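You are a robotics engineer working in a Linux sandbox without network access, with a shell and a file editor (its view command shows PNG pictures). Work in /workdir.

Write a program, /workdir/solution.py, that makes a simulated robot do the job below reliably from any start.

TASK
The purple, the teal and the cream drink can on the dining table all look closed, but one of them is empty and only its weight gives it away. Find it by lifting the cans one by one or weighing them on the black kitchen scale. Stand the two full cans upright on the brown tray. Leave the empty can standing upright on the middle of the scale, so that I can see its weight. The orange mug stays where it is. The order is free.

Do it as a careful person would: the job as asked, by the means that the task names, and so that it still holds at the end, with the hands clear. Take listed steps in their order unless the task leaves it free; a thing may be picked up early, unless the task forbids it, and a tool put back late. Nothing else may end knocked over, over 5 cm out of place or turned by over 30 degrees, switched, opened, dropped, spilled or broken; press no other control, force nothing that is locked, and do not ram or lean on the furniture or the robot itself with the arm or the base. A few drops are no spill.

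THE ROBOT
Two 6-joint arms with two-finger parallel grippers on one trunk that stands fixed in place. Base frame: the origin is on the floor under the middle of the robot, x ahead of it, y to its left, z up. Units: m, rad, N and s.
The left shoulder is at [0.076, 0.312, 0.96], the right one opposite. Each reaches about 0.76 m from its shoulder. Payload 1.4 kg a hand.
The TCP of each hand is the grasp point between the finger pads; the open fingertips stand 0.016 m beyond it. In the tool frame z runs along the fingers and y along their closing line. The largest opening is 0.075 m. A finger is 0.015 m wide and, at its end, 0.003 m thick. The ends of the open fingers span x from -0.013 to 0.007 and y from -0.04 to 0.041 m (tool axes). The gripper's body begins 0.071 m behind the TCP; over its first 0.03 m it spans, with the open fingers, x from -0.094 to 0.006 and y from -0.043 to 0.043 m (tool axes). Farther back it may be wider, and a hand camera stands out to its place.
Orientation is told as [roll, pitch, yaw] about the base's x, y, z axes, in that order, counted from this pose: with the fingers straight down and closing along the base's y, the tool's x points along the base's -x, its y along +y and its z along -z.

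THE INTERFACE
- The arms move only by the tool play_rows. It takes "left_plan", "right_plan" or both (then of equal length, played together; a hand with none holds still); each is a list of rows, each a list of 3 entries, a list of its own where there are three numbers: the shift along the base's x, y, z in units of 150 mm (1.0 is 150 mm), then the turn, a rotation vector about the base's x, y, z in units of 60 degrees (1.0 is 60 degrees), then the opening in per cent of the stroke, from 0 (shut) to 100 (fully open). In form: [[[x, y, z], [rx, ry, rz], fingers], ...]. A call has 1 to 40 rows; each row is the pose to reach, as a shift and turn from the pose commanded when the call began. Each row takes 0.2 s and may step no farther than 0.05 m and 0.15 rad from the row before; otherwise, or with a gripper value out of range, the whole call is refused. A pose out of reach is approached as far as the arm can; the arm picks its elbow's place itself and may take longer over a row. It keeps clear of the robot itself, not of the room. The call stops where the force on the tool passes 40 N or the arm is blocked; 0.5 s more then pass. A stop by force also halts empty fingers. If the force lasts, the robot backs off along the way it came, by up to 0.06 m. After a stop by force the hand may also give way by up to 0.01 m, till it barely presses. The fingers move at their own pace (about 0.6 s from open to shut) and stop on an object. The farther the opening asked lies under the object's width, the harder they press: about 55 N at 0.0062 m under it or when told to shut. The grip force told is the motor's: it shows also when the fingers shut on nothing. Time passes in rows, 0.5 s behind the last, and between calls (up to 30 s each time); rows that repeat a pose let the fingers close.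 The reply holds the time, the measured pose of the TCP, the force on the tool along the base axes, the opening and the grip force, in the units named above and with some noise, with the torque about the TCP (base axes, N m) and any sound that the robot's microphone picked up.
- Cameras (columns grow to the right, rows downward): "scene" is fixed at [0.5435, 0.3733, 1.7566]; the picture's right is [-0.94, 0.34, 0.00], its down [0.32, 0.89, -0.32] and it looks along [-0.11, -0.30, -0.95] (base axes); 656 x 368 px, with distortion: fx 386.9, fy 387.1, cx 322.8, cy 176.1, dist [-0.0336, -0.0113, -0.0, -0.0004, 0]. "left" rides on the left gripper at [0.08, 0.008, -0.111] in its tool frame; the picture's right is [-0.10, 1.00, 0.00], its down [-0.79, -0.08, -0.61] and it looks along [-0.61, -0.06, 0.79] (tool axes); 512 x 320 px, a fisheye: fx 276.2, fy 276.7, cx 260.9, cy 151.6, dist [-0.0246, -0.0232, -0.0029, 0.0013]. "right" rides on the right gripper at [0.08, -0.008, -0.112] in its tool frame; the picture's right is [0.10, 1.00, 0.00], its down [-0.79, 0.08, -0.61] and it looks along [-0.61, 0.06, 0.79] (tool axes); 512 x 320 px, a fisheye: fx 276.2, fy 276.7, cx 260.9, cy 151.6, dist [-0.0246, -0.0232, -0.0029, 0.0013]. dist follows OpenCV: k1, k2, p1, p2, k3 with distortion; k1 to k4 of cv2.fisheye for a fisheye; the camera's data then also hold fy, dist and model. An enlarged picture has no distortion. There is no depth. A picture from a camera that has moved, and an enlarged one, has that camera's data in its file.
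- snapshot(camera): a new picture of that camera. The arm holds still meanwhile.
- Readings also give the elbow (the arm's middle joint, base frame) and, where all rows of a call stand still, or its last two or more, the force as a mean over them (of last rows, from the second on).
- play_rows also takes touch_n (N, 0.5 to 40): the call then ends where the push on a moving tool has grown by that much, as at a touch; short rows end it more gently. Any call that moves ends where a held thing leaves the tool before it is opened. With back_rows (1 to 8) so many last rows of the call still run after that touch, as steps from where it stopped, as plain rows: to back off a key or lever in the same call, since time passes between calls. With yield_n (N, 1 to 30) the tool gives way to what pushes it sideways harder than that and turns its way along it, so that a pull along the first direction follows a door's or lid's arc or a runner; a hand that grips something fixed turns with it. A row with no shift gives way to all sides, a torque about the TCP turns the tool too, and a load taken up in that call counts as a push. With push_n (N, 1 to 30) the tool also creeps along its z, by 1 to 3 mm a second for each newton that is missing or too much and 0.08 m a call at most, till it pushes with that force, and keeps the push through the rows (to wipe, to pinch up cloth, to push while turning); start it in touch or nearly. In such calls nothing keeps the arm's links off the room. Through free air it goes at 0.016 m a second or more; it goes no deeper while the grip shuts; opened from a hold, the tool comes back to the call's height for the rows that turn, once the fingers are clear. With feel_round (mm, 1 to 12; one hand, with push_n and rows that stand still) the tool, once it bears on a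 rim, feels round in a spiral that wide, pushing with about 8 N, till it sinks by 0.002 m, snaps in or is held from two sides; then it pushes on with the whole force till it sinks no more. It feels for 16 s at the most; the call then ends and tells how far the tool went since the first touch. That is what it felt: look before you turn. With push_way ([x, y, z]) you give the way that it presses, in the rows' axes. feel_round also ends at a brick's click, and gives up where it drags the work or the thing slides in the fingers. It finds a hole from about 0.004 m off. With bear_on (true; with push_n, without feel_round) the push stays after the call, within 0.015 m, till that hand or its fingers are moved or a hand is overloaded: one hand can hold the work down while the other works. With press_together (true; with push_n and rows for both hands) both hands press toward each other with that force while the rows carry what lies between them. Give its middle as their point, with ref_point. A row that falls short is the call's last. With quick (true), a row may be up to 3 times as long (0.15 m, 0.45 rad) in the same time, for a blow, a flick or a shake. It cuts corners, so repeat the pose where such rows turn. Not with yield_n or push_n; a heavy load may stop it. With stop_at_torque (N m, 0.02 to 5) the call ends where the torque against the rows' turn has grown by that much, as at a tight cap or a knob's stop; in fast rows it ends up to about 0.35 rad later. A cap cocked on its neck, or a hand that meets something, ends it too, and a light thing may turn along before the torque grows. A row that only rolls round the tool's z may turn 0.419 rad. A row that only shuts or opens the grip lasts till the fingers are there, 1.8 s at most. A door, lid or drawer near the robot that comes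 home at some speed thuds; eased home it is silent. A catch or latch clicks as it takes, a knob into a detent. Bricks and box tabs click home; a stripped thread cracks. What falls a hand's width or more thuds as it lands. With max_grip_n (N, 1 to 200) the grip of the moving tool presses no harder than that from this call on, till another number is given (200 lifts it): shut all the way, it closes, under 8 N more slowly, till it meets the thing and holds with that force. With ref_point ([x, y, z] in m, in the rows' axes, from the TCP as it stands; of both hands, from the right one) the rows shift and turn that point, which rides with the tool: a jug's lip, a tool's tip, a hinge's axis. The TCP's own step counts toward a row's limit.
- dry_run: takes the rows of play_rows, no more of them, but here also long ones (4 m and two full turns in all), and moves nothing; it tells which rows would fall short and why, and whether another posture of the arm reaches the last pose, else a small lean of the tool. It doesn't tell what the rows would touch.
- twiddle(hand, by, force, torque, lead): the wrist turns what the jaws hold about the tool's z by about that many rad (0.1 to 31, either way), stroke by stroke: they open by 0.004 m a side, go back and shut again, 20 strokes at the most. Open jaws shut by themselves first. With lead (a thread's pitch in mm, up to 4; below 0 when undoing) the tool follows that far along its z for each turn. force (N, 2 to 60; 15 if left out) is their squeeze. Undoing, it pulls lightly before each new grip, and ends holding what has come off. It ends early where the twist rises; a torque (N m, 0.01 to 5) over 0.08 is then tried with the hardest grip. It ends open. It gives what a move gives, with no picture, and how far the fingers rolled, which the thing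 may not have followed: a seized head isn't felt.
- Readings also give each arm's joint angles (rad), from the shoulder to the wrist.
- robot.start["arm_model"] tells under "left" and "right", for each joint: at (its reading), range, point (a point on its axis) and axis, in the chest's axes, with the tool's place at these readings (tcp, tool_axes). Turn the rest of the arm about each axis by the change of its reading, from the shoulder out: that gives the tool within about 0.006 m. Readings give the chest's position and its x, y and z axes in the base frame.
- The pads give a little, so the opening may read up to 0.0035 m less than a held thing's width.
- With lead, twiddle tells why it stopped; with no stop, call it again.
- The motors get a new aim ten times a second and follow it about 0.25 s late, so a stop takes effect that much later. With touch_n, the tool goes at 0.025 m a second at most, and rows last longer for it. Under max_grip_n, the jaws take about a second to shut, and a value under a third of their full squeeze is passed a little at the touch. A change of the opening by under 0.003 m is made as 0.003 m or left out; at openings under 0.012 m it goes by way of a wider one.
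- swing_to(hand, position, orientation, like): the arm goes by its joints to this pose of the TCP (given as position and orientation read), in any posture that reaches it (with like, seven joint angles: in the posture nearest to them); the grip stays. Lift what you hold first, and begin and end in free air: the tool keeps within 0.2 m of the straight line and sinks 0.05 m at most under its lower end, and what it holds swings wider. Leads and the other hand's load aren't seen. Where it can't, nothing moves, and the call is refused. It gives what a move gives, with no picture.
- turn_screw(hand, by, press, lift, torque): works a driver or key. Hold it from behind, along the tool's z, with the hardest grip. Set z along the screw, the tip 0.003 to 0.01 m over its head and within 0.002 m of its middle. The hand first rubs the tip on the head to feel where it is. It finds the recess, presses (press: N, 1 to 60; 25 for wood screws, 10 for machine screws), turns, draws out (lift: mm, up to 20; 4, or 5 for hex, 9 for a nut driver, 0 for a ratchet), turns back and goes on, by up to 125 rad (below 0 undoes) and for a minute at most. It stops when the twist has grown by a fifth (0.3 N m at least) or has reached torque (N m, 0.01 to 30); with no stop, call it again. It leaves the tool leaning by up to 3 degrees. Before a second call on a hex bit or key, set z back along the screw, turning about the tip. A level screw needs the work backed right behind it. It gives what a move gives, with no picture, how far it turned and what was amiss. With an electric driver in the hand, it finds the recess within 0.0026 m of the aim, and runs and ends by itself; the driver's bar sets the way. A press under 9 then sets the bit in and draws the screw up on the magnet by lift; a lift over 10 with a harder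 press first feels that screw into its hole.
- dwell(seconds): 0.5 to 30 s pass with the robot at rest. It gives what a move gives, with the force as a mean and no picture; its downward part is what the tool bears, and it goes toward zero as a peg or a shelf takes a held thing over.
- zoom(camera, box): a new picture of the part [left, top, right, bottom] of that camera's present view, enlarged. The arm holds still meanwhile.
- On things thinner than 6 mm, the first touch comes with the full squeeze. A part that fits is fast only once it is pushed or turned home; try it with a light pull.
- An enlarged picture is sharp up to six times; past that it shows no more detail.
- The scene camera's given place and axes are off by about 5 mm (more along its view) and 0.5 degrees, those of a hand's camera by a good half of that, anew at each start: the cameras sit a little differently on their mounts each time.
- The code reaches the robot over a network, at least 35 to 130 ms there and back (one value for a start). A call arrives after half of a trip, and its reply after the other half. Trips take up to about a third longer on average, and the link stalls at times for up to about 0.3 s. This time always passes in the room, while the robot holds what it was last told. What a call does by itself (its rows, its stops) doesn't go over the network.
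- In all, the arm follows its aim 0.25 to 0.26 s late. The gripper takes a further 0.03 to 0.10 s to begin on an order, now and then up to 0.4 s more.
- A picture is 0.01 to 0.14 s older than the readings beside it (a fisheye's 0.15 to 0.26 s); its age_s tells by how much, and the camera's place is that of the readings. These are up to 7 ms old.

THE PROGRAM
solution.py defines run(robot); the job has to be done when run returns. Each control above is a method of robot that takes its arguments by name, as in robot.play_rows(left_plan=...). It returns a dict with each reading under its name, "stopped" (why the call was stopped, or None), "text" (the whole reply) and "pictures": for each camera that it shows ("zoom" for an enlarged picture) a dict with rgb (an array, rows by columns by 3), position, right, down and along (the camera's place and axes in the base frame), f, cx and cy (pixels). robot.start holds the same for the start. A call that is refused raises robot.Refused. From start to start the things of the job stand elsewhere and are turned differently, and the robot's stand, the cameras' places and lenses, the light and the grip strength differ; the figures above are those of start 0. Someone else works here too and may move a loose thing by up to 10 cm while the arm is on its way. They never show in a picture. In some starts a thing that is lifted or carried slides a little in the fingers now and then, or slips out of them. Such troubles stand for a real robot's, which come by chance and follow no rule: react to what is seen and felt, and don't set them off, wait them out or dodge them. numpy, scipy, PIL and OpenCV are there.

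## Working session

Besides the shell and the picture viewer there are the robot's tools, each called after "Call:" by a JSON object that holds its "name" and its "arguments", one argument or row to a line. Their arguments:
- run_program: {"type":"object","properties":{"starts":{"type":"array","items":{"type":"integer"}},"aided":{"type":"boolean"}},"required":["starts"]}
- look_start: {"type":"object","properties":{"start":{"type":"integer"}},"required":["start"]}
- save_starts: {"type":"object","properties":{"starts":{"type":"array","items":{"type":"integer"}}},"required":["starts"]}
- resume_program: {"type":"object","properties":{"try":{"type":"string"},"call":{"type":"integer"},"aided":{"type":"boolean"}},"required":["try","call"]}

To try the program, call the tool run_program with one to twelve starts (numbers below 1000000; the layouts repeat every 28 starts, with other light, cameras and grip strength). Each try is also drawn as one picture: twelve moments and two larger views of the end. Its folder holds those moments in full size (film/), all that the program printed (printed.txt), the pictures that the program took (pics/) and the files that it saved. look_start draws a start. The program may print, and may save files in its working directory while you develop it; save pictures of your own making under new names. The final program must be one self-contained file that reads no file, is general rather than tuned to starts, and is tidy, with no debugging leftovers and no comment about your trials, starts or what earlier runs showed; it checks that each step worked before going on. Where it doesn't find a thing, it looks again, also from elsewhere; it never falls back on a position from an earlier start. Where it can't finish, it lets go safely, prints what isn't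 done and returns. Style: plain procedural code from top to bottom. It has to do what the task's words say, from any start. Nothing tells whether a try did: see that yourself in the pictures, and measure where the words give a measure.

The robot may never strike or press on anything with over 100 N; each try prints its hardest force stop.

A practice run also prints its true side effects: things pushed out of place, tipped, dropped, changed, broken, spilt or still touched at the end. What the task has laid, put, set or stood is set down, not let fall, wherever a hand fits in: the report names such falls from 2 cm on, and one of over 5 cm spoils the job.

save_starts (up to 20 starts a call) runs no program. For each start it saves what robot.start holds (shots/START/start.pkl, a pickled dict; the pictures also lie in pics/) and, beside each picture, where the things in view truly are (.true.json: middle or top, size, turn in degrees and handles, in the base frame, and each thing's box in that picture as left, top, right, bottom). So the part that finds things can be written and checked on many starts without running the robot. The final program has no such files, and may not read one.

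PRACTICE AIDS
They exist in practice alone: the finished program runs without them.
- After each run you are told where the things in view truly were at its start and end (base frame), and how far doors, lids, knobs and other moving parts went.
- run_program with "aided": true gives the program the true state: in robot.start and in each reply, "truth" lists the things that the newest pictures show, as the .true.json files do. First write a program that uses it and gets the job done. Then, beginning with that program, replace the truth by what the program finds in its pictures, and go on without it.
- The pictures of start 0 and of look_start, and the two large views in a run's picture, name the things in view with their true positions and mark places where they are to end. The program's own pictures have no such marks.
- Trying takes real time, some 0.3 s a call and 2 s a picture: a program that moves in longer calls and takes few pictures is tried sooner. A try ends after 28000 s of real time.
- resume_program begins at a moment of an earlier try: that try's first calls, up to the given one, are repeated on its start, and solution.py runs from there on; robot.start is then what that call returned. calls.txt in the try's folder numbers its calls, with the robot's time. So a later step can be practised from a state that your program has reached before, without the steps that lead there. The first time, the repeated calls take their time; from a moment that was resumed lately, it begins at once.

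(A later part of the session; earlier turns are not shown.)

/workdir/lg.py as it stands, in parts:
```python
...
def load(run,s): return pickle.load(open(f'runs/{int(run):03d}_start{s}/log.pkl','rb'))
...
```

```bash
cd /workdir && for s in 240 241 242 243 244 245 246 247 248 249; do echo "== $s"; python lg.py 37 $s lying standup touch setback 2>&1 | cut -c1-330; done
```

```text
== 240
33 setback the can slipped out of the fingers
85 lying 0.719 [0.388 0.076 0.78 ] [0.38  0.076 0.785] [-0.991  0.061 -0.117]
85 standup namespace(hand='left', yaw=np.float64(-0.06131968790099064), tilt=np.float64(0.2617993877991494), end_tilt=np.float64(-0.1782006122008506), spot=array([0.36 , 0.08 , 0.747]), merit=np.float64(0.03687026158008911)) [0.38  0.076 0.785] [-0.991  0.061 -0.117]
128 setback nothing was felt under the can
170 setback nothing was felt under the can
213 setback nothing was felt under the can
257 setback nothing was felt under the can
299 setback nothing was felt under the can
== 241
35 setback the can slipped out of the fingers
92 lying 0.868 [0.648 0.192 0.78 ] [0.636 0.188 0.788] [ 0.808  0.555 -0.196]
92 standup namespace(hand='left', yaw=np.float64(0.6022271749761533), tilt=np.float64(0.7853981633974483), end_tilt=np.float64(1.2253981633974482), spot=array([0.658, 0.208, 0.755]), merit=np.float64(-0.0008849970163119195)) [0.636 0.188 0.788] [ 0.808  0.555 -0.196]
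113 touch [12.2  8.7  4.7  4.2  3.8  3.3  3. ]     1   -1    3
== 242
34 setback the can slipped out of the fingers
94 lying 0.476 [0.368 0.176 0.78 ] [0.348 0.209 0.793] [ 0.949  0.023 -0.314]
95 lying 0.816 [0.416 0.108 0.78 ] [0.419 0.093 0.784] [-0.991  0.104 -0.09 ]
95 standup namespace(hand='left', yaw=np.float64(-0.10466522866578178), tilt=np.float64(0.5235987755982988), end_tilt=np.float64(-0.06999999999999995), spot=array([0.4  , 0.1  , 0.747]), merit=np.float64(0.037581749121869686)) [0.419 0.093 0.784] [-0.991  0.104 -0.09 ]
105 setback the left arm stopped in row 15 (left hand): the held thing left the tool; the commanded pose is now the measured one
165 lying 0.456 [0.368 0.168 0.78 ] [0.407 0.126 0.79 ] [-0.915  0.309  0.26 ]
165 setback only 2 of the cans were found
217 lying 0.454 [0.368 0.168 0.78 ] [0.407 0.126 0.791] [-0.915  0.306  0.263]
217 setback only 2 of the cans were found
270 lying 0.456 [0.368 0.168 0.78 ] [0.407 0.126 0.79 ] [-0.916  0.305  0.262]
270 setback only 2 of the cans were found
325 lying 0.455 [0.368 0.168 0.78 ] [0.407 0.126 0.79 ] [-0.917  0.302  0.262]
325 setback only 2 of the cans were found
== 243
31 setback the can slipped out of the fingers
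90 lying 0.92 [0.388 0.212 0.78 ] [0.394 0.205 0.784] [ 0.996 -0.014  0.09 ]
90 standup namespace(hand='left', yaw=np.float64(-0.014085457958439813), tilt=np.float64(0.08726646259971647), end_tilt=np.float64(-0.3527335374002835), spot=array([0.38 , 0.2  , 0.747]), merit=np.float64(0.006379195329373717)) [0.394 0.205 0.784] [-0.996  0.014 -0.09 ]
135 setback nothing was felt under the can
181 setback nothing was felt under the can
223 setback nothing was felt under the can
265 setback nothing was felt under the can
307 setback nothing was felt under the can
336 touch [11.   3.9  0.9 -2.6 -2.9 -3.1 -2.8]    -3    0   -3
== 244
36 touch [10.3  5.1  0.8 -1.9 -2.4 -2.6 -3.2]     4   -3   -3
40 setback the can slid in the fingers as it was lifted
68 setback the can slipped out of the fingers
== 245
35 setback the can slipped out of the fingers
95 lying 0.843 [0.664 0.228 0.78 ] [0.661 0.228 0.783] [-0.991  0.1    0.086]
95 standup namespace(hand='left', yaw=np.float64(-0.10090618886972458), tilt=np.float64(0.7853981633974483), end_tilt=np.float64(1.2253981633974482), spot=array([0.697, 0.23 , 0.755]), merit=np.float64(-0.0031759522073245288)) [0.661 0.228 0.783] [ 0.991 -0.1   -0.086]
115 touch [10.4  6.3  5.6  5.8  5.3  5.2]     2   -0    5
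== 246
30 setback the can slipped out of the fingers
83 lying 0.904 [0.432 0.04  0.78 ] [0.425 0.04  0.784] [-0.74   0.666 -0.09 ]
83 standup namespace(hand='left', yaw=np.float64(-0.7330310808443717), tilt=np.float64(0.3490658503988659), end_tilt=np.float64(0.7890658503988659), spot=array([0.44 , 0.04 , 0.747]), merit=np.float64(-0.024726583061448017)) [0.425 0.04  0.784] [ 0.74  -0.666  0.09 ]
83 setback the fallen can cannot be stood up
129 lying 0.904 [0.432 0.044 0.78 ] [0.425 0.04  0.783] [-0.741  0.667 -0.084]
129 standup namespace(hand='left', yaw=np.float64(-0.7329938598604755), tilt=np.float64(0.3490658503988659), end_tilt=np.float64(0.7890658503988659), spot=array([0.44 , 0.04 , 0.747]), merit=np.float64(-0.025150210814173166)) [0.425 0.04  0.783] [ 0.741 -0.667  0.084]
129 setback the fallen can cannot be stood up
177 lying 0.903 [0.432 0.044 0.78 ] [0.425 0.04  0.783] [-0.741  0.666 -0.084]
177 standup namespace(hand='left', yaw=np.float64(-0.7320018907591457), tilt=np.float64(0.3490658503988659), end_tilt=np.float64(0.7890658503988659), spot=array([0.44 , 0.04 , 0.747]), merit=np.float64(-0.02515632982819957)) [0.425 0.04  0.783] [ 0.741 -0.666  0.084]
== 247
36 setback the can slipped out of the fingers
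71 setback the can slipped out of the fingers
119 lying 0.881 [0.344 0.188 0.78 ] [0.347 0.177 0.783] [-0.972  0.222 -0.075]
119 standup namespace(hand='left', yaw=np.float64(-0.22495351629539165), tilt=np.float64(0.17453292519943295), end_tilt=np.float64(-0.2654670748005671), spot=array([0.36 , 0.14 , 0.747]), merit=np.float64(0.03367149664780895)) [0.347 0.177 0.783] [-0.972  0.222 -0.075]
138 touch [14.1 12.  11.6 10.9 10.6]    -4    2   11
== 248
16 setback the can is not where it was seen
49 setback the can slipped out of the fingers
103 lying 0.915 [0.432 0.136 0.78 ] [0.425 0.143 0.783] [0.984 0.164 0.071]
103 standup namespace(hand='left', yaw=np.float64(0.16503145476434516), tilt=np.float64(0.17453292519943295), end_tilt=np.float64(-0.2654670748005671), spot=array([0.38 , 0.14 , 0.747]), merit=np.float64(0.02968940784848769)) [0.425 0.143 0.783] [-0.984 -0.164 -0.071]
125 touch [12.8  6.8  1.5 -5.9 -6.5 -7.2 -7.7 -8.2]    -2   -1   -8
== 249
32 setback the can slipped out of the fingers
86 lying 0.889 [0.472 0.032 0.78 ] [0.458 0.029 0.785] [0.927 0.35  0.136]
86 standup namespace(hand='right', yaw=np.float64(0.36055194492214093), tilt=np.float64(0.3490658503988659), end_tilt=np.float64(-0.0909341496011341), spot=array([ 0.38 , -0.04 ,  0.747]), merit=np.float64(0.015538207044488495)) [0.458 0.029 0.785] [-0.927 -0.35  -0.136]
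96 setback the right arm stopped in row 20 (right hand): the held thing left the tool; the commanded pose is now the measured one
149 lying 0.344 [0.476 0.124 0.78 ] [0.513 0.106 0.79 ] [-0.37   0.896 -0.244]
150 lying 0.927 [ 0.428 -0.008  0.78 ] [ 0.422 -0.006  0.783] [0.947 0.311 0.084]
150 standup namespace(hand='right', yaw=np.float64(0.3178093398661387), tilt=np.float64(0.2617993877991494), end_tilt=np.float64(-0.1782006122008506), spot=array([ 0.4  , -0.14 ,  0.747]), merit=np.float64(0.0226819861574318)) [ 0.422 -0.006  0.783] [-0.947 -0.311 -0.084]
194 setback nothing was felt under the can
236 setback nothing was felt under the can
280 setback nothing was felt under the can
326 setback nothing was felt under the can
```

```bash
cd /workdir && cat calls.py | head -40; python calls.py 37 240 85 128 t | cut -c1-260; python calls.py 37 243 90 135 t | cut -c1-260
```

```text
import sys
from lg import *
def calls(L): return [e for e in L if e[0]!='note']
if __name__=='__main__':
    run,s,a,b=sys.argv[1:5]; C=calls(load(run,s))
    for n in range(int(a),int(b)+1):
        e=C[n]; r=e[2]; kw=e[1]
        h='left' if 'left_plan' in kw else 'right' if 'right_plan' in kw else None
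        t='%d %s t=%.1f'%(n,e[0],r.get('time_s',-1))
        if h:
            P=kw[h+'_plan']; t+=' %s %d rows to %s f%d -> %s F%s w%.4f gf%.0f %s'%(h,len(P),mm(np.array(P[-1][0])*.15),P[-1][2],np.array(r[h+'_position']),r[h+'_force'],r[h+'_grip_width'],r[h+'_gripper_force'],(r['stopped'] or '')[:40])
            if 'sound' in r['text'] or 'heard' in r['text']: t+=' '+[l for l in r['text'].split('\n') if 'sound' in l or 'heard' in l][0][:80]
        else: t+=' '+kw.get('camera','')+' w %.4f %.4f'%(r.get('left_grip_width',0),r.get('right_grip_width',0))
        if len(sys.argv)>5: t+=' '+' '.join('%s'%np.array(x['centre']) for x in r.get('truth',[]) if x['name'].endswith(' can'))
        print(t)
85 zoom t=-1.0 scene w 0.0000 0.0000 [0.38 0.07 0.78] [ 0.307 -0.111  0.808] [ 0.425 -0.081  0.808]
86 play_rows t=129.8 left 1 rows to   -7   -9   -1 f100 -> [0.221 0.526 1.028] F[-0.9, -4.2, -2.5] w0.0750 gf0  [0.38 0.07 0.78] [ 0.307 -0.111  0.808] [ 0.425 -0.081  0.808]
87 play_rows t=134.0 left 18 rows to   60 -425    3 f100 -> [0.278 0.101 1.031] F[-2.4, 2.7, -3.1] w0.0750 gf0  [0.38 0.07 0.78] [ 0.307 -0.111  0.808] [ 0.425 -0.081  0.808]
88 play_rows t=136.0 left 7 rows to   42  -33  -42 f100 -> [0.32  0.066 0.991] F[-5.9, 5.1, -3.5] w0.0750 gf0  [0.38 0.07 0.78] [ 0.307 -0.111  0.808] [ 0.425 -0.081  0.808]
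89 play_rows t=141.0 left 21 rows to   -0   -2 -108 f100 -> [0.322 0.062 0.887] F[1.5, -1.7, 3.0] w0.0750 gf0  [0.38 0.07 0.78] [ 0.307 -0.111  0.808] [ 0.425 -0.081  0.808]
90 snapshot t=-1.0 left w 0.0000 0.0000 [0.38 0.07 0.78] [ 0.307 -0.111  0.808] [ 0.425 -0.081  0.808]
91 play_rows t=145.3 left 16 rows to   22   -2  -73 f100 -> [0.344 0.059 0.814] F[0.2, 0.2, 0.8] w0.0750 gf0  [0.38 0.07 0.78] [ 0.307 -0.111  0.808] [ 0.425 -0.081  0.808]
92 play_rows t=147.2 left 7 rows to   15   -4  -29 f100 -> [0.355 0.06  0.781] F[-2.7, 1.2, 1.3] w0.0750 gf0  [0.38  0.073 0.78 ] [ 0.307 -0.111  0.808] [ 0.425 -0.081  0.808]
93 play_rows t=149.4 left 4 rows to    0    0    0 f0 -> [0.356 0.061 0.781] F[-3.4, 2.5, 0.8] w0.0655 gf7  [0.38  0.069 0.78 ] [ 0.307 -0.111  0.808] [ 0.425 -0.081  0.808]
94 play_rows t=150.8 left 4 rows to    0    0    0 f81 -> [0.356 0.061 0.781] F[-3.7, 2.8, 1.2] w0.0655 gf6  [0.38  0.069 0.78 ] [ 0.307 -0.111  0.808] [ 0.425 -0.081  0.808]
95 play_rows t=156.8 left 27 rows to    0   -7  121 f81 -> [0.351 0.058 0.883] F[0.9, 0.4, -5.0] w0.0650 gf11  [0.376 0.066 0.877] [ 0.307 -0.111  0.808] [ 0.425 -0.081  0.808]
96 play_rows t=158.4 left 5 rows to   -5   13   -7 f81 -> [0.355 0.064 0.887] F[-8.3, 3.8, -4.6] w0.0650 gf11  [0.379 0.068 0.876] [ 0.307 -0.111  0.808] [ 0.425 -0.081  0.808]
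97 snapshot t=-1.0 left w 0.0000 0.0000 [0.379 0.068 0.876] [ 0.307 -0.111  0.808] [ 0.425 -0.081  0.808]
98 snapshot t=-1.0 left w 0.0000 0.0000 [0.379 0.068 0.876] [ 0.307 -0.111  0.808] [ 0.425 -0.081  0.808]
99 play_rows t=160.0 left 3 rows to   -5    1  -30 f81 -> [0.35  0.064 0.859] F[-6.7, 3.5, -3.7] w0.0650 gf11  [0.375 0.07  0.849] [ 0.307 -0.111  0.808] [ 0.425 -0.081  0.808]
100 play_rows t=161.1 left 3 rows to    2    1   -9 f81 -> [0.353 0.065 0.851] F[-0.8, -0.8, -2.1] w0.0650 gf11  [0.377 0.069 0.842] [ 0.307 -0.111  0.808] [ 0.425 -0.081  0.808]
101 play_rows t=162.1 left 2 rows to   -1   -1   -5 f81 -> [0.352 0.065 0.847] F[-2.1, 0.5, -1.8] w0.0650 gf11  [0.377 0.07  0.837] [ 0.307 -0.111  0.808] [ 0.425 -0.081  0.808]
102 play_rows t=163.1 left 2 rows to   -1   -1   -5 f81 -> [0.351 0.064 0.841] F[-0.1, 0.7, -1.5] w0.0650 gf12  [0.376 0.07  0.831] [ 0.307 -0.111  0.808] [ 0.425 -0.081  0.808]
103 play_rows t=164.1 left 2 rows to    2    0   -5 f81 -> [0.352 0.064 0.836] F[1.0, -0.5, -2.2] w0.0650 gf11  [0.376 0.07  0.826] [ 0.307 -0.111  0.808] [ 0.425 -0.081  0.808]
104 play_rows t=165.1 left 2 rows to    0    0   -5 f81 -> [0.352 0.064 0.832] F[0.0, 0.0, -1.2] w0.0650 gf12  [0.377 0.07  0.822] [ 0.307 -0.111  0.808] [ 0.425 -0.081  0.808]
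105 play_rows t=166.1 left 2 rows to   -0    0   -5 f81 -> [0.352 0.064 0.826] F[1.4, -1.5, -2.5] w0.0650 gf11  [0.377 0.07  0.816] [ 0.307 -0.111  0.808] [ 0.425 -0.081  0.808]
106 play_rows t=167.1 left 2 rows to    0   -0   -5 f81 -> [0.352 0.064 0.822] F[0.7, 0.0, -2.5] w0.0650 gf12  [0.377 0.069 0.813] [ 0.307 -0.111  0.808] [ 0.425 -0.081  0.808]
107 play_rows t=168.1 left 2 rows to    1    1   -5 f81 -> [0.352 0.064 0.816] F[4.1, -2.8, -2.9] w0.0650 gf11  [0.376 0.07  0.806] [ 0.307 -0.111  0.808] [ 0.425 -0.081  0.808]
108 play_rows t=169.1 left 2 rows to    1   -0   -5 f81 -> [0.353 0.064 0.812] F[-0.3, -0.2, -1.4] w0.0650 gf11  [0.377 0.069 0.803] [ 0.307 -0.111  0.808] [ 0.425 -0.081  0.808]
109 play_rows t=172.2 left 12 rows to    2   -1   79 f81 -> [0.351 0.065 0.876] F[-2.2, 0.3, -7.4] w0.0650 gf11  [0.376 0.07  0.865] [ 0.307 -0.111  0.808] [ 0.425 -0.081  0.808]
110 snapshot t=-1.0 left w 0.0000 0.0000 [0.376 0.07  0.865] [ 0.307 -0.111  0.808] [ 0.425 -0.081  0.808]
111 play_rows t=173.7 left 4 rows to    2    1    1 f81 -> [0.354 0.065 0.881] F[-0.7, -0.8, -4.5] w0.0650 gf11  [0.378 0.069 0.87 ] [ 0.307 -0.111  0.808] [ 0.425 -0.081  0.808]
112 snapshot t=-1.0 left w 0.0000 0.0000 [0.378 0.069 0.87 ] [ 0.307 -0.111  0.808] [ 0.425 -0.081  0.808]
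113 play_rows t=175.1 left 4 rows to   -1   -0   -3 f81 -> [0.353 0.065 0.883] F[-1.6, 1.8, -3.0] w0.0650 gf11  [0.377 0.07  0.872] [ 0.307 -0.111  0.808] [ 0.425 -0.081  0.808]
114 snapshot t=-1.0 left w 0.0000 0.0000 [0.377 0.07  0.872] [ 0.307 -0.111  0.808] [ 0.425 -0.081  0.808]
115 play_rows t=176.6 left 4 rows to    3   -1   -5 f81 -> [0.356 0.063 0.88 ] F[-2.5, 1.5, -2.9] w0.0650 gf11  [0.381 0.067 0.87 ] [ 0.307 -0.111  0.808] [ 0.425 -0.081  0.808]
116 snapshot t=-1.0 left w 0.0000 0.0000 [0.381 0.067 0.87 ] [ 0.307 -0.111  0.808] [ 0.425 -0.081  0.808]
117 play_rows t=178.1 left 4 rows to   -3    3   -0 f81 -> [0.353 0.066 0.88 ] F[-5.3, 3.0, -4.1] w0.0650 gf11  [0.377 0.07  0.87 ] [ 0.307 -0.111  0.808] [ 0.425 -0.081  0.808]
118 snapshot t=-1.0 left w 0.0000 0.0000 [0.377 0.07  0.87 ] [ 0.307 -0.111  0.808] [ 0.425 -0.081  0.808]
119 play_rows t=179.2 left 2 rows to   -4   -2  -23 f81 -> [0.352 0.064 0.859] F[1.6, -1.8, -1.4] w0.0650 gf12  [0.377 0.07  0.849] [ 0.307 -0.111  0.808] [ 0.425 -0.081  0.808]
120 play_rows t=180.3 left 3 rows to    0    0   -9 f81 -> [0.351 0.065 0.851] F[0.3, 0.4, -2.4] w0.0650 gf11  [0.376 0.071 0.841] [ 0.307 -0.111  0.808] [ 0.425 -0.081  0.808]
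121 play_rows t=181.3 left 2 rows to   -0   -1   -5 f81 -> [0.352 0.064 0.848] F[-1.0, 0.6, -1.9] w0.0650 gf11  [0.377 0.07  0.838] [ 0.307 -0.111  0.808] [ 0.425 -0.081  0.808]
122 play_rows t=182.3 left 2 rows to   -0    1   -5 f81 -> [0.351 0.065 0.841] F[-2.0, 1.3, -3.4] w0.0650 gf11  [0.376 0.071 0.831] [ 0.307 -0.111  0.808] [ 0.425 -0.081  0.808]
123 play_rows t=183.3 left 2 rows to    1   -0   -5 f81 -> [0.353 0.065 0.837] F[-0.7, 0.9, -1.8] w0.0650 gf11  [0.377 0.07  0.827] [ 0.307 -0.111  0.808] [ 0.425 -0.081  0.808]
124 play_rows t=184.3 left 2 rows to   -1   -1   -5 f81 -> [0.352 0.065 0.831] F[2.0, -1.7, -1.3] w0.0650 gf11  [0.377 0.07  0.821] [ 0.307 -0.111  0.808] [ 0.425 -0.081  0.808]
125 play_rows t=185.3 left 2 rows to   -0   -0   -5 f81 -> [0.351 0.064 0.826] F[1.9, -1.5, -2.6] w0.0650 gf11  [0.377 0.07  0.816] [ 0.307 -0.111  0.808] [ 0.425 -0.081  0.808]
126 play_rows t=186.2 left 2 rows to    1    0   -5 f81 -> [0.35  0.066 0.818] F[-3.1, 1.8, -3.7] w0.0650 gf11  [0.375 0.071 0.808] [ 0.307 -0.111  0.808] [ 0.425 -0.081  0.808]
127 play_rows t=187.2 left 2 rows to    2   -2   -5 f81 -> [0.354 0.062 0.816] F[0.3, 1.0, -2.5] w0.0650 gf11  [0.38  0.068 0.806] [ 0.307 -0.111  0.808] [ 0.425 -0.081  0.808]
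128 play_rows t=188.3 left 2 rows to   -2    3   -5 f81 -> [0.352 0.064 0.811] F[-0.9, 1.7, -2.0] w0.0650 gf10  [0.377 0.07  0.801] [ 0.307 -0.111  0.808] [ 0.425 -0.081  0.808]
90 zoom t=-1.0 scene w 0.0000 0.0000 [0.387 0.2   0.78 ] [ 0.429 -0.088  0.808] [0.33  0.103 0.808]
91 play_rows t=126.2 left 1 rows to   -0   -0   -0 f100 -> [0.223 0.533 1.03 ] F[1.1, 0.3, 0.8] w0.0750 gf0  [0.387 0.2   0.78 ] [ 0.429 -0.088  0.808] [0.33  0.103 0.808]
92 play_rows t=129.8 left 15 rows to  115 -329   -0 f100 -> [0.337 0.206 1.029] F[-1.7, 1.2, -3.1] w0.0750 gf0  [0.387 0.2   0.78 ] [ 0.429 -0.088  0.808] [0.33  0.103 0.808]
93 play_rows t=131.1 left 4 rows to   17   -5  -41 f100 -> [0.354 0.198 0.989] F[-1.1, 0.1, 0.3] w0.0750 gf0  [0.387 0.2   0.78 ] [ 0.429 -0.088  0.808] [0.33  0.103 0.808]
94 play_rows t=136.0 left 21 rows to    1    3 -106 f100 -> [0.359 0.2   0.886] F[0.1, 0.3, 1.8] w0.0750 gf0  [0.387 0.2   0.78 ] [ 0.429 -0.088  0.808] [0.33  0.103 0.808]
95 snapshot t=-1.0 left w 0.0000 0.0000 [0.387 0.2   0.78 ] [ 0.429 -0.088  0.808] [0.33  0.103 0.808]
96 play_rows t=140.0 left 15 rows to   -6    0  -70 f100 -> [0.352 0.2   0.815] F[0.2, 0.9, 2.1] w0.0750 gf0  [0.387 0.2   0.78 ] [ 0.429 -0.088  0.808] [0.33  0.103 0.808]
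97 play_rows t=142.0 left 7 rows to    5    0  -34 f100 -> [0.357 0.2   0.783] F[-0.1, -0.6, 2.9] w0.0750 gf0  [0.387 0.199 0.78 ] [ 0.429 -0.088  0.808] [0.33  0.103 0.808]
98 play_rows t=144.1 left 4 rows to    0    0    0 f0 -> [0.357 0.199 0.783] F[-0.9, -0.8, 3.1] w0.0655 gf6  [0.388 0.201 0.78 ] [ 0.429 -0.088  0.808] [0.33  0.103 0.808]
99 play_rows t=145.5 left 4 rows to    0    0    0 f81 -> [0.357 0.199 0.783] F[-1.5, -0.6, 2.2] w0.0655 gf6  [0.388 0.201 0.78 ] [ 0.429 -0.088  0.808] [0.33  0.103 0.808]
100 play_rows t=151.2 left 26 rows to    7   -1  116 f81 -> [0.356 0.203 0.882] F[0.3, 0.0, -5.7] w0.0651 gf11  [0.385 0.206 0.869] [ 0.429 -0.088  0.808] [0.33  0.103 0.808]
101 play_rows t=152.8 left 5 rows to   13   -8   -1 f81 -> [0.38  0.193 0.886] F[-10.5, 1.5, -4.9] w0.0651 gf10  [0.405 0.195 0.864] [ 0.429 -0.088  0.808] [0.33  0.103 0.808]
102 snapshot t=-1.0 left w 0.0000 0.0000 [0.405 0.195 0.864] [ 0.429 -0.088  0.808] [0.33  0.103 0.808]
103 snapshot t=-1.0 left w 0.0000 0.0000 [0.405 0.195 0.864] [ 0.429 -0.088  0.808] [0.33  0.103 0.808]
104 play_rows t=154.0 left 3 rows to   -5    1  -30 f81 -> [0.375 0.194 0.857] F[-2.6, 0.7, -2.5] w0.0651 gf10  [0.4   0.196 0.835] [ 0.429 -0.088  0.808] [0.33  0.103 0.808]
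105 play_rows t=155.2 left 3 rows to    2   -0   -9 f81 -> [0.378 0.193 0.849] F[3.6, -0.8, -2.0] w0.0651 gf10  [0.403 0.195 0.828] [ 0.429 -0.088  0.808] [0.33  0.103 0.808]
106 play_rows t=156.1 left 2 rows to   -1    0   -5 f81 -> [0.376 0.193 0.844] F[4.7, -2.0, -2.6] w0.0651 gf11  [0.401 0.196 0.822] [ 0.429 -0.088  0.808] [0.33  0.103 0.808]
107 play_rows t=157.1 left 2 rows to    1    1   -5 f81 -> [0.376 0.194 0.84 ] F[-2.1, 0.6, -1.5] w0.0651 gf11  [0.401 0.196 0.819] [ 0.429 -0.088  0.808] [0.33  0.103 0.808]
108 play_rows t=158.0 left 2 rows to    0   -1   -5 f81 -> [0.377 0.193 0.836] F[0.4, 0.2, -1.9] w0.0651 gf10  [0.402 0.195 0.814] [ 0.429 -0.088  0.808] [0.33  0.103 0.808]
109 play_rows t=159.0 left 2 rows to   -1    0   -5 f81 -> [0.376 0.193 0.831] F[0.0, 0.3, -1.3] w0.0651 gf11  [0.402 0.196 0.81 ] [ 0.429 -0.088  0.808] [0.33  0.103 0.808]
110 play_rows t=159.9 left 2 rows to    0    1   -5 f81 -> [0.377 0.194 0.828] F[-5.7, 0.9, 0.0] w0.0651 gf10  [0.401 0.196 0.807] [ 0.429 -0.088  0.808] [0.33  0.103 0.808]
111 play_rows t=160.9 left 2 rows to    0   -1   -5 f81 -> [0.377 0.194 0.828] F[-0.1, -0.3, 0.8] w0.0651 gf10  [0.401 0.196 0.807] [ 0.429 -0.088  0.808] [0.33  0.103 0.808]
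112 play_rows t=161.8 left 2 rows to    0   -1   -5 f81 -> [0.373 0.193 0.825] F[-2.9, 1.0, 3.5] w0.0653 gf10  [0.399 0.196 0.805] [ 0.429 -0.088  0.808] [0.33  0.103 0.808]
113 play_rows t=163.0 left 3 rows to    8    1   -4 f81 -> [0.373 0.195 0.818] F[2.3, -1.1, -0.2] w0.0653 gf11  [0.4   0.196 0.801] [ 0.429 -0.088  0.808] [0.33  0.103 0.808]
114 play_rows t=164.1 left 3 rows to    1   -0   -6 f81 -> [0.377 0.194 0.811] F[2.0, -0.9, 0.1] w0.0653 gf10  [0.406 0.196 0.797] [ 0.429 -0.088  0.808] [0.33  0.103 0.808]
115 play_rows t=167.2 left 12 rows to    3   -1   77 f81 -> [0.386 0.193 0.87 ] F[-2.4, 0.3, -5.8] w0.0653 gf11  [0.415 0.194 0.855] [ 0.429 -0.088  0.808] [0.33  0.103 0.808]
116 snapshot t=-1.0 left w 0.0000 0.0000 [0.415 0.194 0.855] [ 0.429 -0.088  0.808] [0.33  0.103 0.808]
117 play_rows t=169.2 left 7 rows to  -10    0   16 f81 -> [0.377 0.195 0.889] F[1.8, 0.4, -4.4] w0.0653 gf11  [0.405 0.201 0.873] [ 0.429 -0.088  0.808] [0.33  0.103 0.808]
118 snapshot t=-1.0 left w 0.0000 0.0000 [0.405 0.201 0.873] [ 0.429 -0.088  0.808] [0.33  0.103 0.808]
119 play_rows t=170.6 left 4 rows to    3   -1    1 f81 -> [0.379 0.194 0.89 ] F[4.2, 0.0, -3.5] w0.0653 gf11  [0.405 0.205 0.874] [ 0.429 -0.088  0.808] [0.33  0.103 0.808]
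120 snapshot t=-1.0 left w 0.0000 0.0000 [0.405 0.205 0.874] [ 0.429 -0.088  0.808] [0.33  0.103 0.808]
121 play_rows t=172.0 left 4 rows to   -0    1   -1 f81 -> [0.38  0.196 0.895] F[-4.9, 1.7, -5.5] w0.0651 gf11  [0.408 0.204 0.876] [ 0.429 -0.088  0.808] [0.33  0.103 0.808]
122 snapshot t=-1.0 left w 0.0000 0.0000 [0.408 0.204 0.876] [ 0.429 -0.088  0.808] [0.33  0.103 0.808]
123 play_rows t=173.6 left 5 rows to   -0   -1   -5 f81 -> [0.381 0.194 0.889] F[-3.9, 0.9, -3.2] w0.0651 gf10  [0.409 0.197 0.871] [ 0.429 -0.088  0.808] [0.33  0.103 0.808]
124 snapshot t=-1.0 left w 0.0000 0.0000 [0.409 0.197 0.871] [ 0.429 -0.088  0.808] [0.33  0.103 0.808]
125 play_rows t=174.8 left 3 rows to   -6   -1  -25 f81 -> [0.375 0.194 0.866] F[0.7, 0.4, -2.4] w0.0651 gf10  [0.404 0.197 0.848] [ 0.429 -0.088  0.808] [0.33  0.103 0.808]
126 play_rows t=176.0 left 3 rows to    2    1   -8 f81 -> [0.377 0.194 0.858] F[1.8, -1.2, -1.7] w0.0651 gf10  [0.405 0.196 0.839] [ 0.429 -0.088  0.808] [0.33  0.103 0.808]
127 play_rows t=176.9 left 2 rows to   -0   -0   -5 f81 -> [0.376 0.193 0.854] F[-1.9, 2.2, -2.0] w0.0651 gf10  [0.404 0.196 0.836] [ 0.429 -0.088  0.808] [0.33  0.103 0.808]
128 play_rows t=177.9 left 2 rows to    1    1   -5 f81 -> [0.377 0.194 0.849] F[-1.1, 1.0, -1.3] w0.0651 gf10  [0.405 0.196 0.831] [ 0.429 -0.088  0.808] [0.33  0.103 0.808]
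129 play_rows t=178.8 left 2 rows to   -1   -0   -5 f81 -> [0.377 0.194 0.845] F[-1.3, 0.0, -1.1] w0.0651 gf10  [0.405 0.197 0.825] [ 0.429 -0.088  0.808] [0.33  0.103 0.808]
130 play_rows t=179.8 left 2 rows to   -1   -0   -5 f81 -> [0.376 0.194 0.84 ] F[-0.5, 0.6, -1.4] w0.0651 gf11  [0.403 0.197 0.82 ] [ 0.429 -0.088  0.808] [0.33  0.103 0.808]
131 play_rows t=180.8 left 2 rows to    1   -1   -5 f81 -> [0.377 0.193 0.835] F[0.2, -0.3, -2.2] w0.0651 gf11  [0.405 0.196 0.815] [ 0.429 -0.088  0.808] [0.33  0.103 0.808]
132 play_rows t=181.7 left 2 rows to    0    0   -5 f81 -> [0.377 0.194 0.83 ] F[-0.2, 0.3, -1.9] w0.0651 gf10  [0.404 0.196 0.81 ] [ 0.429 -0.088  0.808] [0.33  0.103 0.808]
133 play_rows t=182.8 left 2 rows to   -0   -0   -5 f81 -> [0.376 0.194 0.823] F[-6.8, 2.1, -2.4] w0.0651 gf10  [0.404 0.196 0.803] [ 0.429 -0.088  0.808] [0.33  0.103 0.808]
134 play_rows t=183.8 left 2 rows to    2    0   -5 f81 -> [0.376 0.193 0.821] F[-2.5, 1.4, -1.4] w0.0651 gf11  [0.404 0.196 0.801] [ 0.429 -0.088  0.808] [0.33  0.103 0.808]
135 play_rows t=184.8 left 2 rows to   -0    1   -5 f81 -> [0.376 0.193 0.821] F[-0.5, -0.3, 0.6] w0.0651 gf11  [0.404 0.196 0.801] [ 0.429 -0.088  0.808] [0.33  0.103 0.808]
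```

```bash
cd /workdir && python lg.py 37 246 | sed -n 1,40p | cut -c1-220; python calls.py 37 246 20 33 t | cut -c1-260; python - <<'E'
import pickle
s=pickle.load(open('/workdir/shots/0/start.pkl','rb'))
print(s['arm_model']['left'])
E
```

```text
5 box 0.82 [ 0.582 -0.112] 90 stays 0.00
6 confirm [ 0.583 -0.112] 90
6 box 0.88 [0.61  0.166] 153 stays 0.00
7 confirm [0.61  0.167] 153
8 can 0.00 0.85 [0.348 0.104 0.747]
9 can 0.00 0.89 [ 0.389 -0.011  0.747]
10 can 0.00 0.77 [ 0.325 -0.168  0.747]
10 plans left 0.755 t45 y-54 m31 | left 0.755 t40 y-33 m27 | left 0.755 t45 y-60 m31
15 sight left 0.83   -3    7   -2 /  2.3   0.2   0.1
15 sighted left 0.83 full   -1    8   -4 /  1.6  -0.5  -2.1  resid    1   -2   -0
15 replan 0.031 0.785 -0.943
16 carried   -0    1   -0
17 sight left 0.83    1    2   -0 /  1.0   0.8   0.1
17 sighted left 0.83 full    1    2   -1 /  0.3   0.1  -0.5  resid   -0   -1    1
19 at grip    1    1    0
23 heft left W 3.44 F[1.2, 0.3, -7.0] w 0.0655 at   -4    5   17
24 heft left W 2.94 F[-0.4, 0.8, -6.6] w 0.0655 at   -0    1   34
25 slide 0.0 0.9068594
27 box 0.82 [ 0.583 -0.112] 90 stays 0.90
27 box 0.88 [0.61  0.167] 153 stays 0.93
27 spot [0.655 0.144 0.755] 0.032 [2.944]
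27 route room 0.043
28 carried    1    0    2
29 slide 0.0 0.8718784
30 STOP stopped in row 4 (left hand): the held thing left the tool; the commanded pose is now the measured one
30 setback the can slipped out of the fingers
38 box 0.82 [ 0.583 -0.112] 90 stays 0.90
38 box 0.88 [0.61  0.167] 153 stays 0.93
40 can 0.00 0.86 [ 0.389 -0.01   0.747]
41 can 0.00 0.76 [ 0.326 -0.167  0.747]
42 can 0.00 0.34 [ 0.647 -0.359  0.747]
43 can 0.00 0.34 [0.464 0.029 0.747]
44 can 0.00 0.20 [ 0.694 -0.305  0.747]
45 can 0.00 0.37 [0.542 0.163 0.755]
47 can 0.00 0.37 [0.54  0.162 0.755]
49 can 0.00 0.37 [0.54  0.162 0.755]
51 can 0.00 0.51 [ 0.825 -0.079  0.747]
52 can 0.00 0.35 [ 0.647 -0.358  0.747]
53 can 0.00 0.37 [0.54  0.162 0.755]
55 can 0.00 0.51 [ 0.825 -0.078  0.747]
20 play_rows t=36.4 left 4 rows to    0    0    0 f0 -> [0.349 0.093 0.842] F[-1.9, 2.6, 0.8] w0.0657 gf6  [0.348 0.105 0.808] [ 0.324 -0.167  0.808] [ 0.387 -0.011  0.808]
21 play_rows t=38.1 left 4 rows to    0    0    0 f81 -> [0.349 0.093 0.842] F[0.2, 1.8, 2.2] w0.0655 gf11  [0.348 0.105 0.808] [ 0.324 -0.167  0.808] [ 0.387 -0.011  0.808]
22 snapshot t=-1.0 left w 0.0000 0.0000 [0.348 0.105 0.808] [ 0.324 -0.167  0.808] [ 0.387 -0.011  0.808]
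23 play_rows t=39.8 left 5 rows to    6   -4   35 f81 -> [0.345 0.098 0.859] F[1.2, 0.3, -7.0] w0.0655 gf10  [0.342 0.11  0.824] [ 0.324 -0.167  0.808] [ 0.387 -0.011  0.808]
24 play_rows t=41.1 left 4 rows to    4   -5   21 f81 -> [0.349 0.094 0.876] F[-0.4, 0.8, -6.6] w0.0655 gf11  [0.347 0.105 0.841] [ 0.324 -0.167  0.808] [ 0.387 -0.011  0.808]
25 snapshot t=-1.0 left w 0.0000 0.0000 [0.347 0.105 0.841] [ 0.324 -0.167  0.808] [ 0.387 -0.011  0.808]
26 play_rows t=42.6 left 4 rows to    0    0    0 f81 -> [0.349 0.094 0.877] F[0.1, 0.8, -6.8] w0.0653 gf22  [0.347 0.105 0.841] [ 0.324 -0.167  0.808] [ 0.387 -0.011  0.808]
27 snapshot t=-1.0 scene w 0.0000 0.0000 [0.347 0.105 0.841] [ 0.324 -0.167  0.808] [ 0.387 -0.011  0.808]
28 play_rows t=44.8 left 2 rows to    0    1    7 f81 -> [0.35  0.095 0.885] F[-3.9, 0.9, -6.4] w0.0653 gf22  [0.347 0.104 0.85 ] [ 0.324 -0.167  0.808] [ 0.387 -0.011  0.808]
29 snapshot t=-1.0 left w 0.0000 0.0000 [0.347 0.104 0.85 ] [ 0.324 -0.167  0.808] [ 0.387 -0.011  0.808]
30 play_rows t=46.6 left 27 rows to  141   40   -4 f81 -> [0.381 0.091 0.899] F[-0.2, -0.3, -1.1] w0.0615 gf0 stopped in row 4 (left hand): the held t [0.42 0.04 0.78] [ 0.324 -0.167  0.808] [ 0.386 -0.022  0.808]
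31 play_rows t=48.2 left 4 rows to    0    0    0 f95 -> [0.381 0.091 0.899] F[0.1, 0.7, -0.9] w0.0715 gf0  [0.42 0.04 0.78] [ 0.324 -0.167  0.808] [ 0.387 -0.023  0.808]
32 play_rows t=50.0 left 6 rows to   -0    0   60 f95 -> [0.381 0.093 0.953] F[0.1, -1.1, 0.3] w0.0715 gf0  [0.42 0.04 0.78] [ 0.324 -0.167  0.808] [ 0.387 -0.023  0.808]
33 play_rows t=51.3 left 4 rows to    0    0    0 f100 -> [0.381 0.093 0.953] F[-0.6, -0.2, -2.8] w0.0750 gf0  [0.42 0.04 0.78] [ 0.324 -0.167  0.808] [ 0.387 -0.023  0.808]
{'at': [-0.6456, 0.0843, 0.0, 1.61094, 1.44077, 1.58092, -0.64525], 'range': [[-2.58309, 3.01942], [-1.53589, 2.05949], [0.0, 0.0], [0.03491, 3.05433], [-1.53589, 1.53589], [0.03491, 3.10669], [-2.05949, 2.05949]], 'point': [[0.06, 0.3, -0.0409], [0.076, 0.312, 0.0], [0.076, 0.312, 0.0], [0.0937, 0.3254, 0.2631], [0.2939, 0.4761, 0.2922], [0.3257, 0.5002, 0.2184], [0.2941, 0.4768, 0.1829]], 'axis': [[0.0, 0.0, -1.0], [-0.6017, 0.7987, 0.0], [0.0, 0.0, 0.0], [-0.6017, 0.7987, 0.0], [-0.6017, 0.7987, 0.0], [0.7987, 0.6017, 0.0056], [0.0017, -0.0115, 0.9999]], 'slides': [False, False, False, False, False, False, False], 'tcp': [0.2499, 0.4783, 0.052], 'tool_axes': [[-1.0, -0.0005, 0.0017], [-0.0004, 0.9999, 0.0115], [-0.0017, 0.0115, -0.9999]]}
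```

```bash
cd /workdir && cat ge.py; python ge.py 37 | cut -c1-240; ls runs/037_start246 runs/037_start246/film; ls runs/037_start246/pics | head -40
```

```text
from calls import *
import re
N={}
for run in sys.argv[1:]:
  for d in sorted(glob.glob('runs/%03d_*/log.pkl'%int(run))):
    s=int(re.findall(r'start(\d+)',d)[0]); C=calls(pickle.load(open(d,'rb'))); lim=0; last=None; t0=0
    for n,e in enumerate(C):
        if e[0]!='play_rows': continue
        h='left' if 'left_plan' in e[1] else 'right'; r=e[2]
        if e[1][h+"_plan"][-1][2] not in (0,) and abs(e[1][h+"_plan"][-1][2]-81.33)>.01: last=None; continue
        w,f=1e3*r[h+'_grip_width'],r[h+'_gripper_force']
        T=[x for x in r.get('truth',[]) if x['name'].endswith(' can')]
        x=min(T,key=lambda x:np.linalg.norm(np.array(x['centre'])-np.array(r[h+'_position']))) if T else dict(name='?',centre=[0,0,0])
        dz=1e3*(r[h+'_position'][2]-x['centre'][2])
        if 'max_grip_n' in e[1]:
            lim=e[1]['max_grip_n']
            if last is None: t0=r['time_s']
        elif last and last[1]>2:
            N[lim,x['name'][:5]]=N.get((lim,x['name'][:5]),0)+1
            if abs(f-last[1])>3.5: print(run,s,n,x['name'][:5],'lim',lim,'t+%.1f'%(r['time_s']-t0),'w %.1f->%.1f f %.1f->%.1f dz %.0f->%.0f'%(last[0],w,last[1],f,last[2],dz),(r['stopped'] or '')[:40])
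        last=(w,f,dz)
print(N)
37 240 95 drink lim 9 t+7.4 w 65.5->65.0 f 6.4->10.8 dz 1->6 
37 241 102 drink lim 9 t+6.7 w 66.5->65.3 f 5.5->9.8 dz 11->48 
37 242 105 drink lim 9 t+5.2 w 65.8->60.3 f 6.1->0.0 dz 10->69 stopped in row 15 (left hand): the held 
37 243 100 drink lim 9 t+7.1 w 65.5->65.1 f 6.0->10.6 dz 3->13 
37 244 24 drink lim 13 t+3.1 w 65.1->65.9 f 11.8->0.3 dz 31->53 
37 246 30 drink lim 25 t+10.2 w 65.3->61.5 f 21.6->0.1 dz 35->119 stopped in row 4 (left hand): the held t
37 247 35 drink lim 25 t+7.5 w 65.4->66.1 f 21.8->0.1 dz 40->89 
37 249 96 drink lim 9 t+6.2 w 65.4->61.2 f 7.1->0.0 dz -2->73 stopped in row 20 (right hand): the held
37 249 160 drink lim 9 t+7.3 w 65.7->65.1 f 7.0->11.9 dz -1->5 
{(13, 'drink'): 32, (25, 'drink'): 25, (9, 'drink'): 548}
runs/037_start246:
calls.txt
film
film.png
log.pkl
pics
printed.txt
solution.py

runs/037_start246/film:
00_0s.png
01_13s.png
02_36s.png
03_48s.png
04_60s.png
05_93s.png
06_115s.png
07_135s.png
08_161s.png
09_189s.png
10_229s.png
11_254s.png
000_left.json
000_left.png
000_right.json
000_right.png
000_scene.json
000_scene.png
007_scene.json
007_scene.png
008_zoom.json
008_zoom.png
009_zoom.json
009_zoom.png
010_zoom.json
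010_zoom.png
011_zoom.json
011_zoom.png
012_zoom.json
012_zoom.png
019_left.json
019_left.png
022_left.json
022_left.png
028_left.json
028_left.png
031_left.json
031_left.png
034_scene.json
034_scene.png
036_left.json
036_left.png
048_scene.json
048_scene.png
049_zoom.json
049_zoom.png
050_zoom.json
050_zoom.png
051_zoom.json
051_zoom.png
052_zoom.json
052_zoom.png
```

```bash
cd /workdir && python ge.py 28 29 30 31 32 | cut -c1-200; cat sl2.py | head -40; ls runs | sed 's/_start.*//' | uniq -c | tr '\n' ' '
```

```text
32 207 29 drink lim 13 t+4.5 w 65.3->65.8 f 13.7->0.1 dz 33->83 
32 207 64 drink lim 25 t+17.3 w 64.7->61.4 f 24.6->0.1 dz 33->129 stopped in row 14 (left hand): the held 
32 232 37 drink lim 13 t+3.4 w 65.1->66.3 f 10.7->0.9 dz 27->51 
32 31 40 drink lim 13 t+4.7 w 65.1->63.2 f 11.5->0.1 dz 15->71 
32 36 30 drink lim 13 t+3.3 w 65.8->66.4 f 11.3->0.1 dz 30->56 
32 64 92 empty lim 13 t+3.4 w 63.6->64.2 f 13.1->8.9 dz 43->44 
32 92 30 drink lim 25 t+11.6 w 64.8->61.2 f 21.7->0.1 dz 26->82 stopped in row 11 (left hand): the held 
32 92 61 drink lim 25 t+9.9 w 64.0->60.5 f 21.3->0.1 dz 34->89 stopped in row 4 (left hand): the held t
{(13, 'drink'): 54, (25, 'drink'): 362, (13, 'empty'): 195}
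from calls import *
import re
rows=[]
for run in sys.argv[1:]:
  for d in sorted(glob.glob('runs/%03d_*/log.pkl'%int(run))):
    s=int(re.findall(r'start(\d+)',d)[0]); L=pickle.load(open(d,'rb')); first=False; n=0; dz0=None; dzl=None
    for e in L:
        if e[0]!='note':
            n+=e[0]!='start'
            if e[0]=='play_rows':
                h='left' if 'left_plan' in e[1] else 'right'; r=e[2]
                T=[x for x in r.get('truth',[]) if x['name'].endswith(' can')]
                if T:
                    x=min(T,key=lambda x:np.linalg.norm(np.array(x['centre'])-np.array(r[h+'_position'])))
                    dz=1e3*(r[h+'_position'][2]-x['centre'][2])
            continue
        k,*a=e[1]
        if k=='at grip': first=True; dz0=dz
        if k=='slide': rows.append((run,s,n,first,a[0]*1e3,a[1],dz-dz0)); first=False; dz0=dz
R=np.array([r[3:] for r in rows],float)
for f in (1,0):
    Q=R[R[:,0]==f]; print('first' if f else 'later',len(Q),'likeness pct',np.percentile(Q[:,2],[0,1,5,25,50]),'slide pct',np.percentile(Q[:,1],[0,5,50,95,99]))
for r in rows:
    if r[5]<.42 or r[4]>7: print(r[:4],'%.0f like %.2f true %.0f'%r[4:])
      1 003       1 004      12 005       4 006       8 007       6 008       8 009      12 010       4 011       4 012       2 013      12 014      12 018       1 019       8 020      12 021       4 022      12 023      10 024      12 025       1 026       1 027       1 028       1 029       1 030       1 031      12 032       1 033       1 034       1 035       1 036      10 037 
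```

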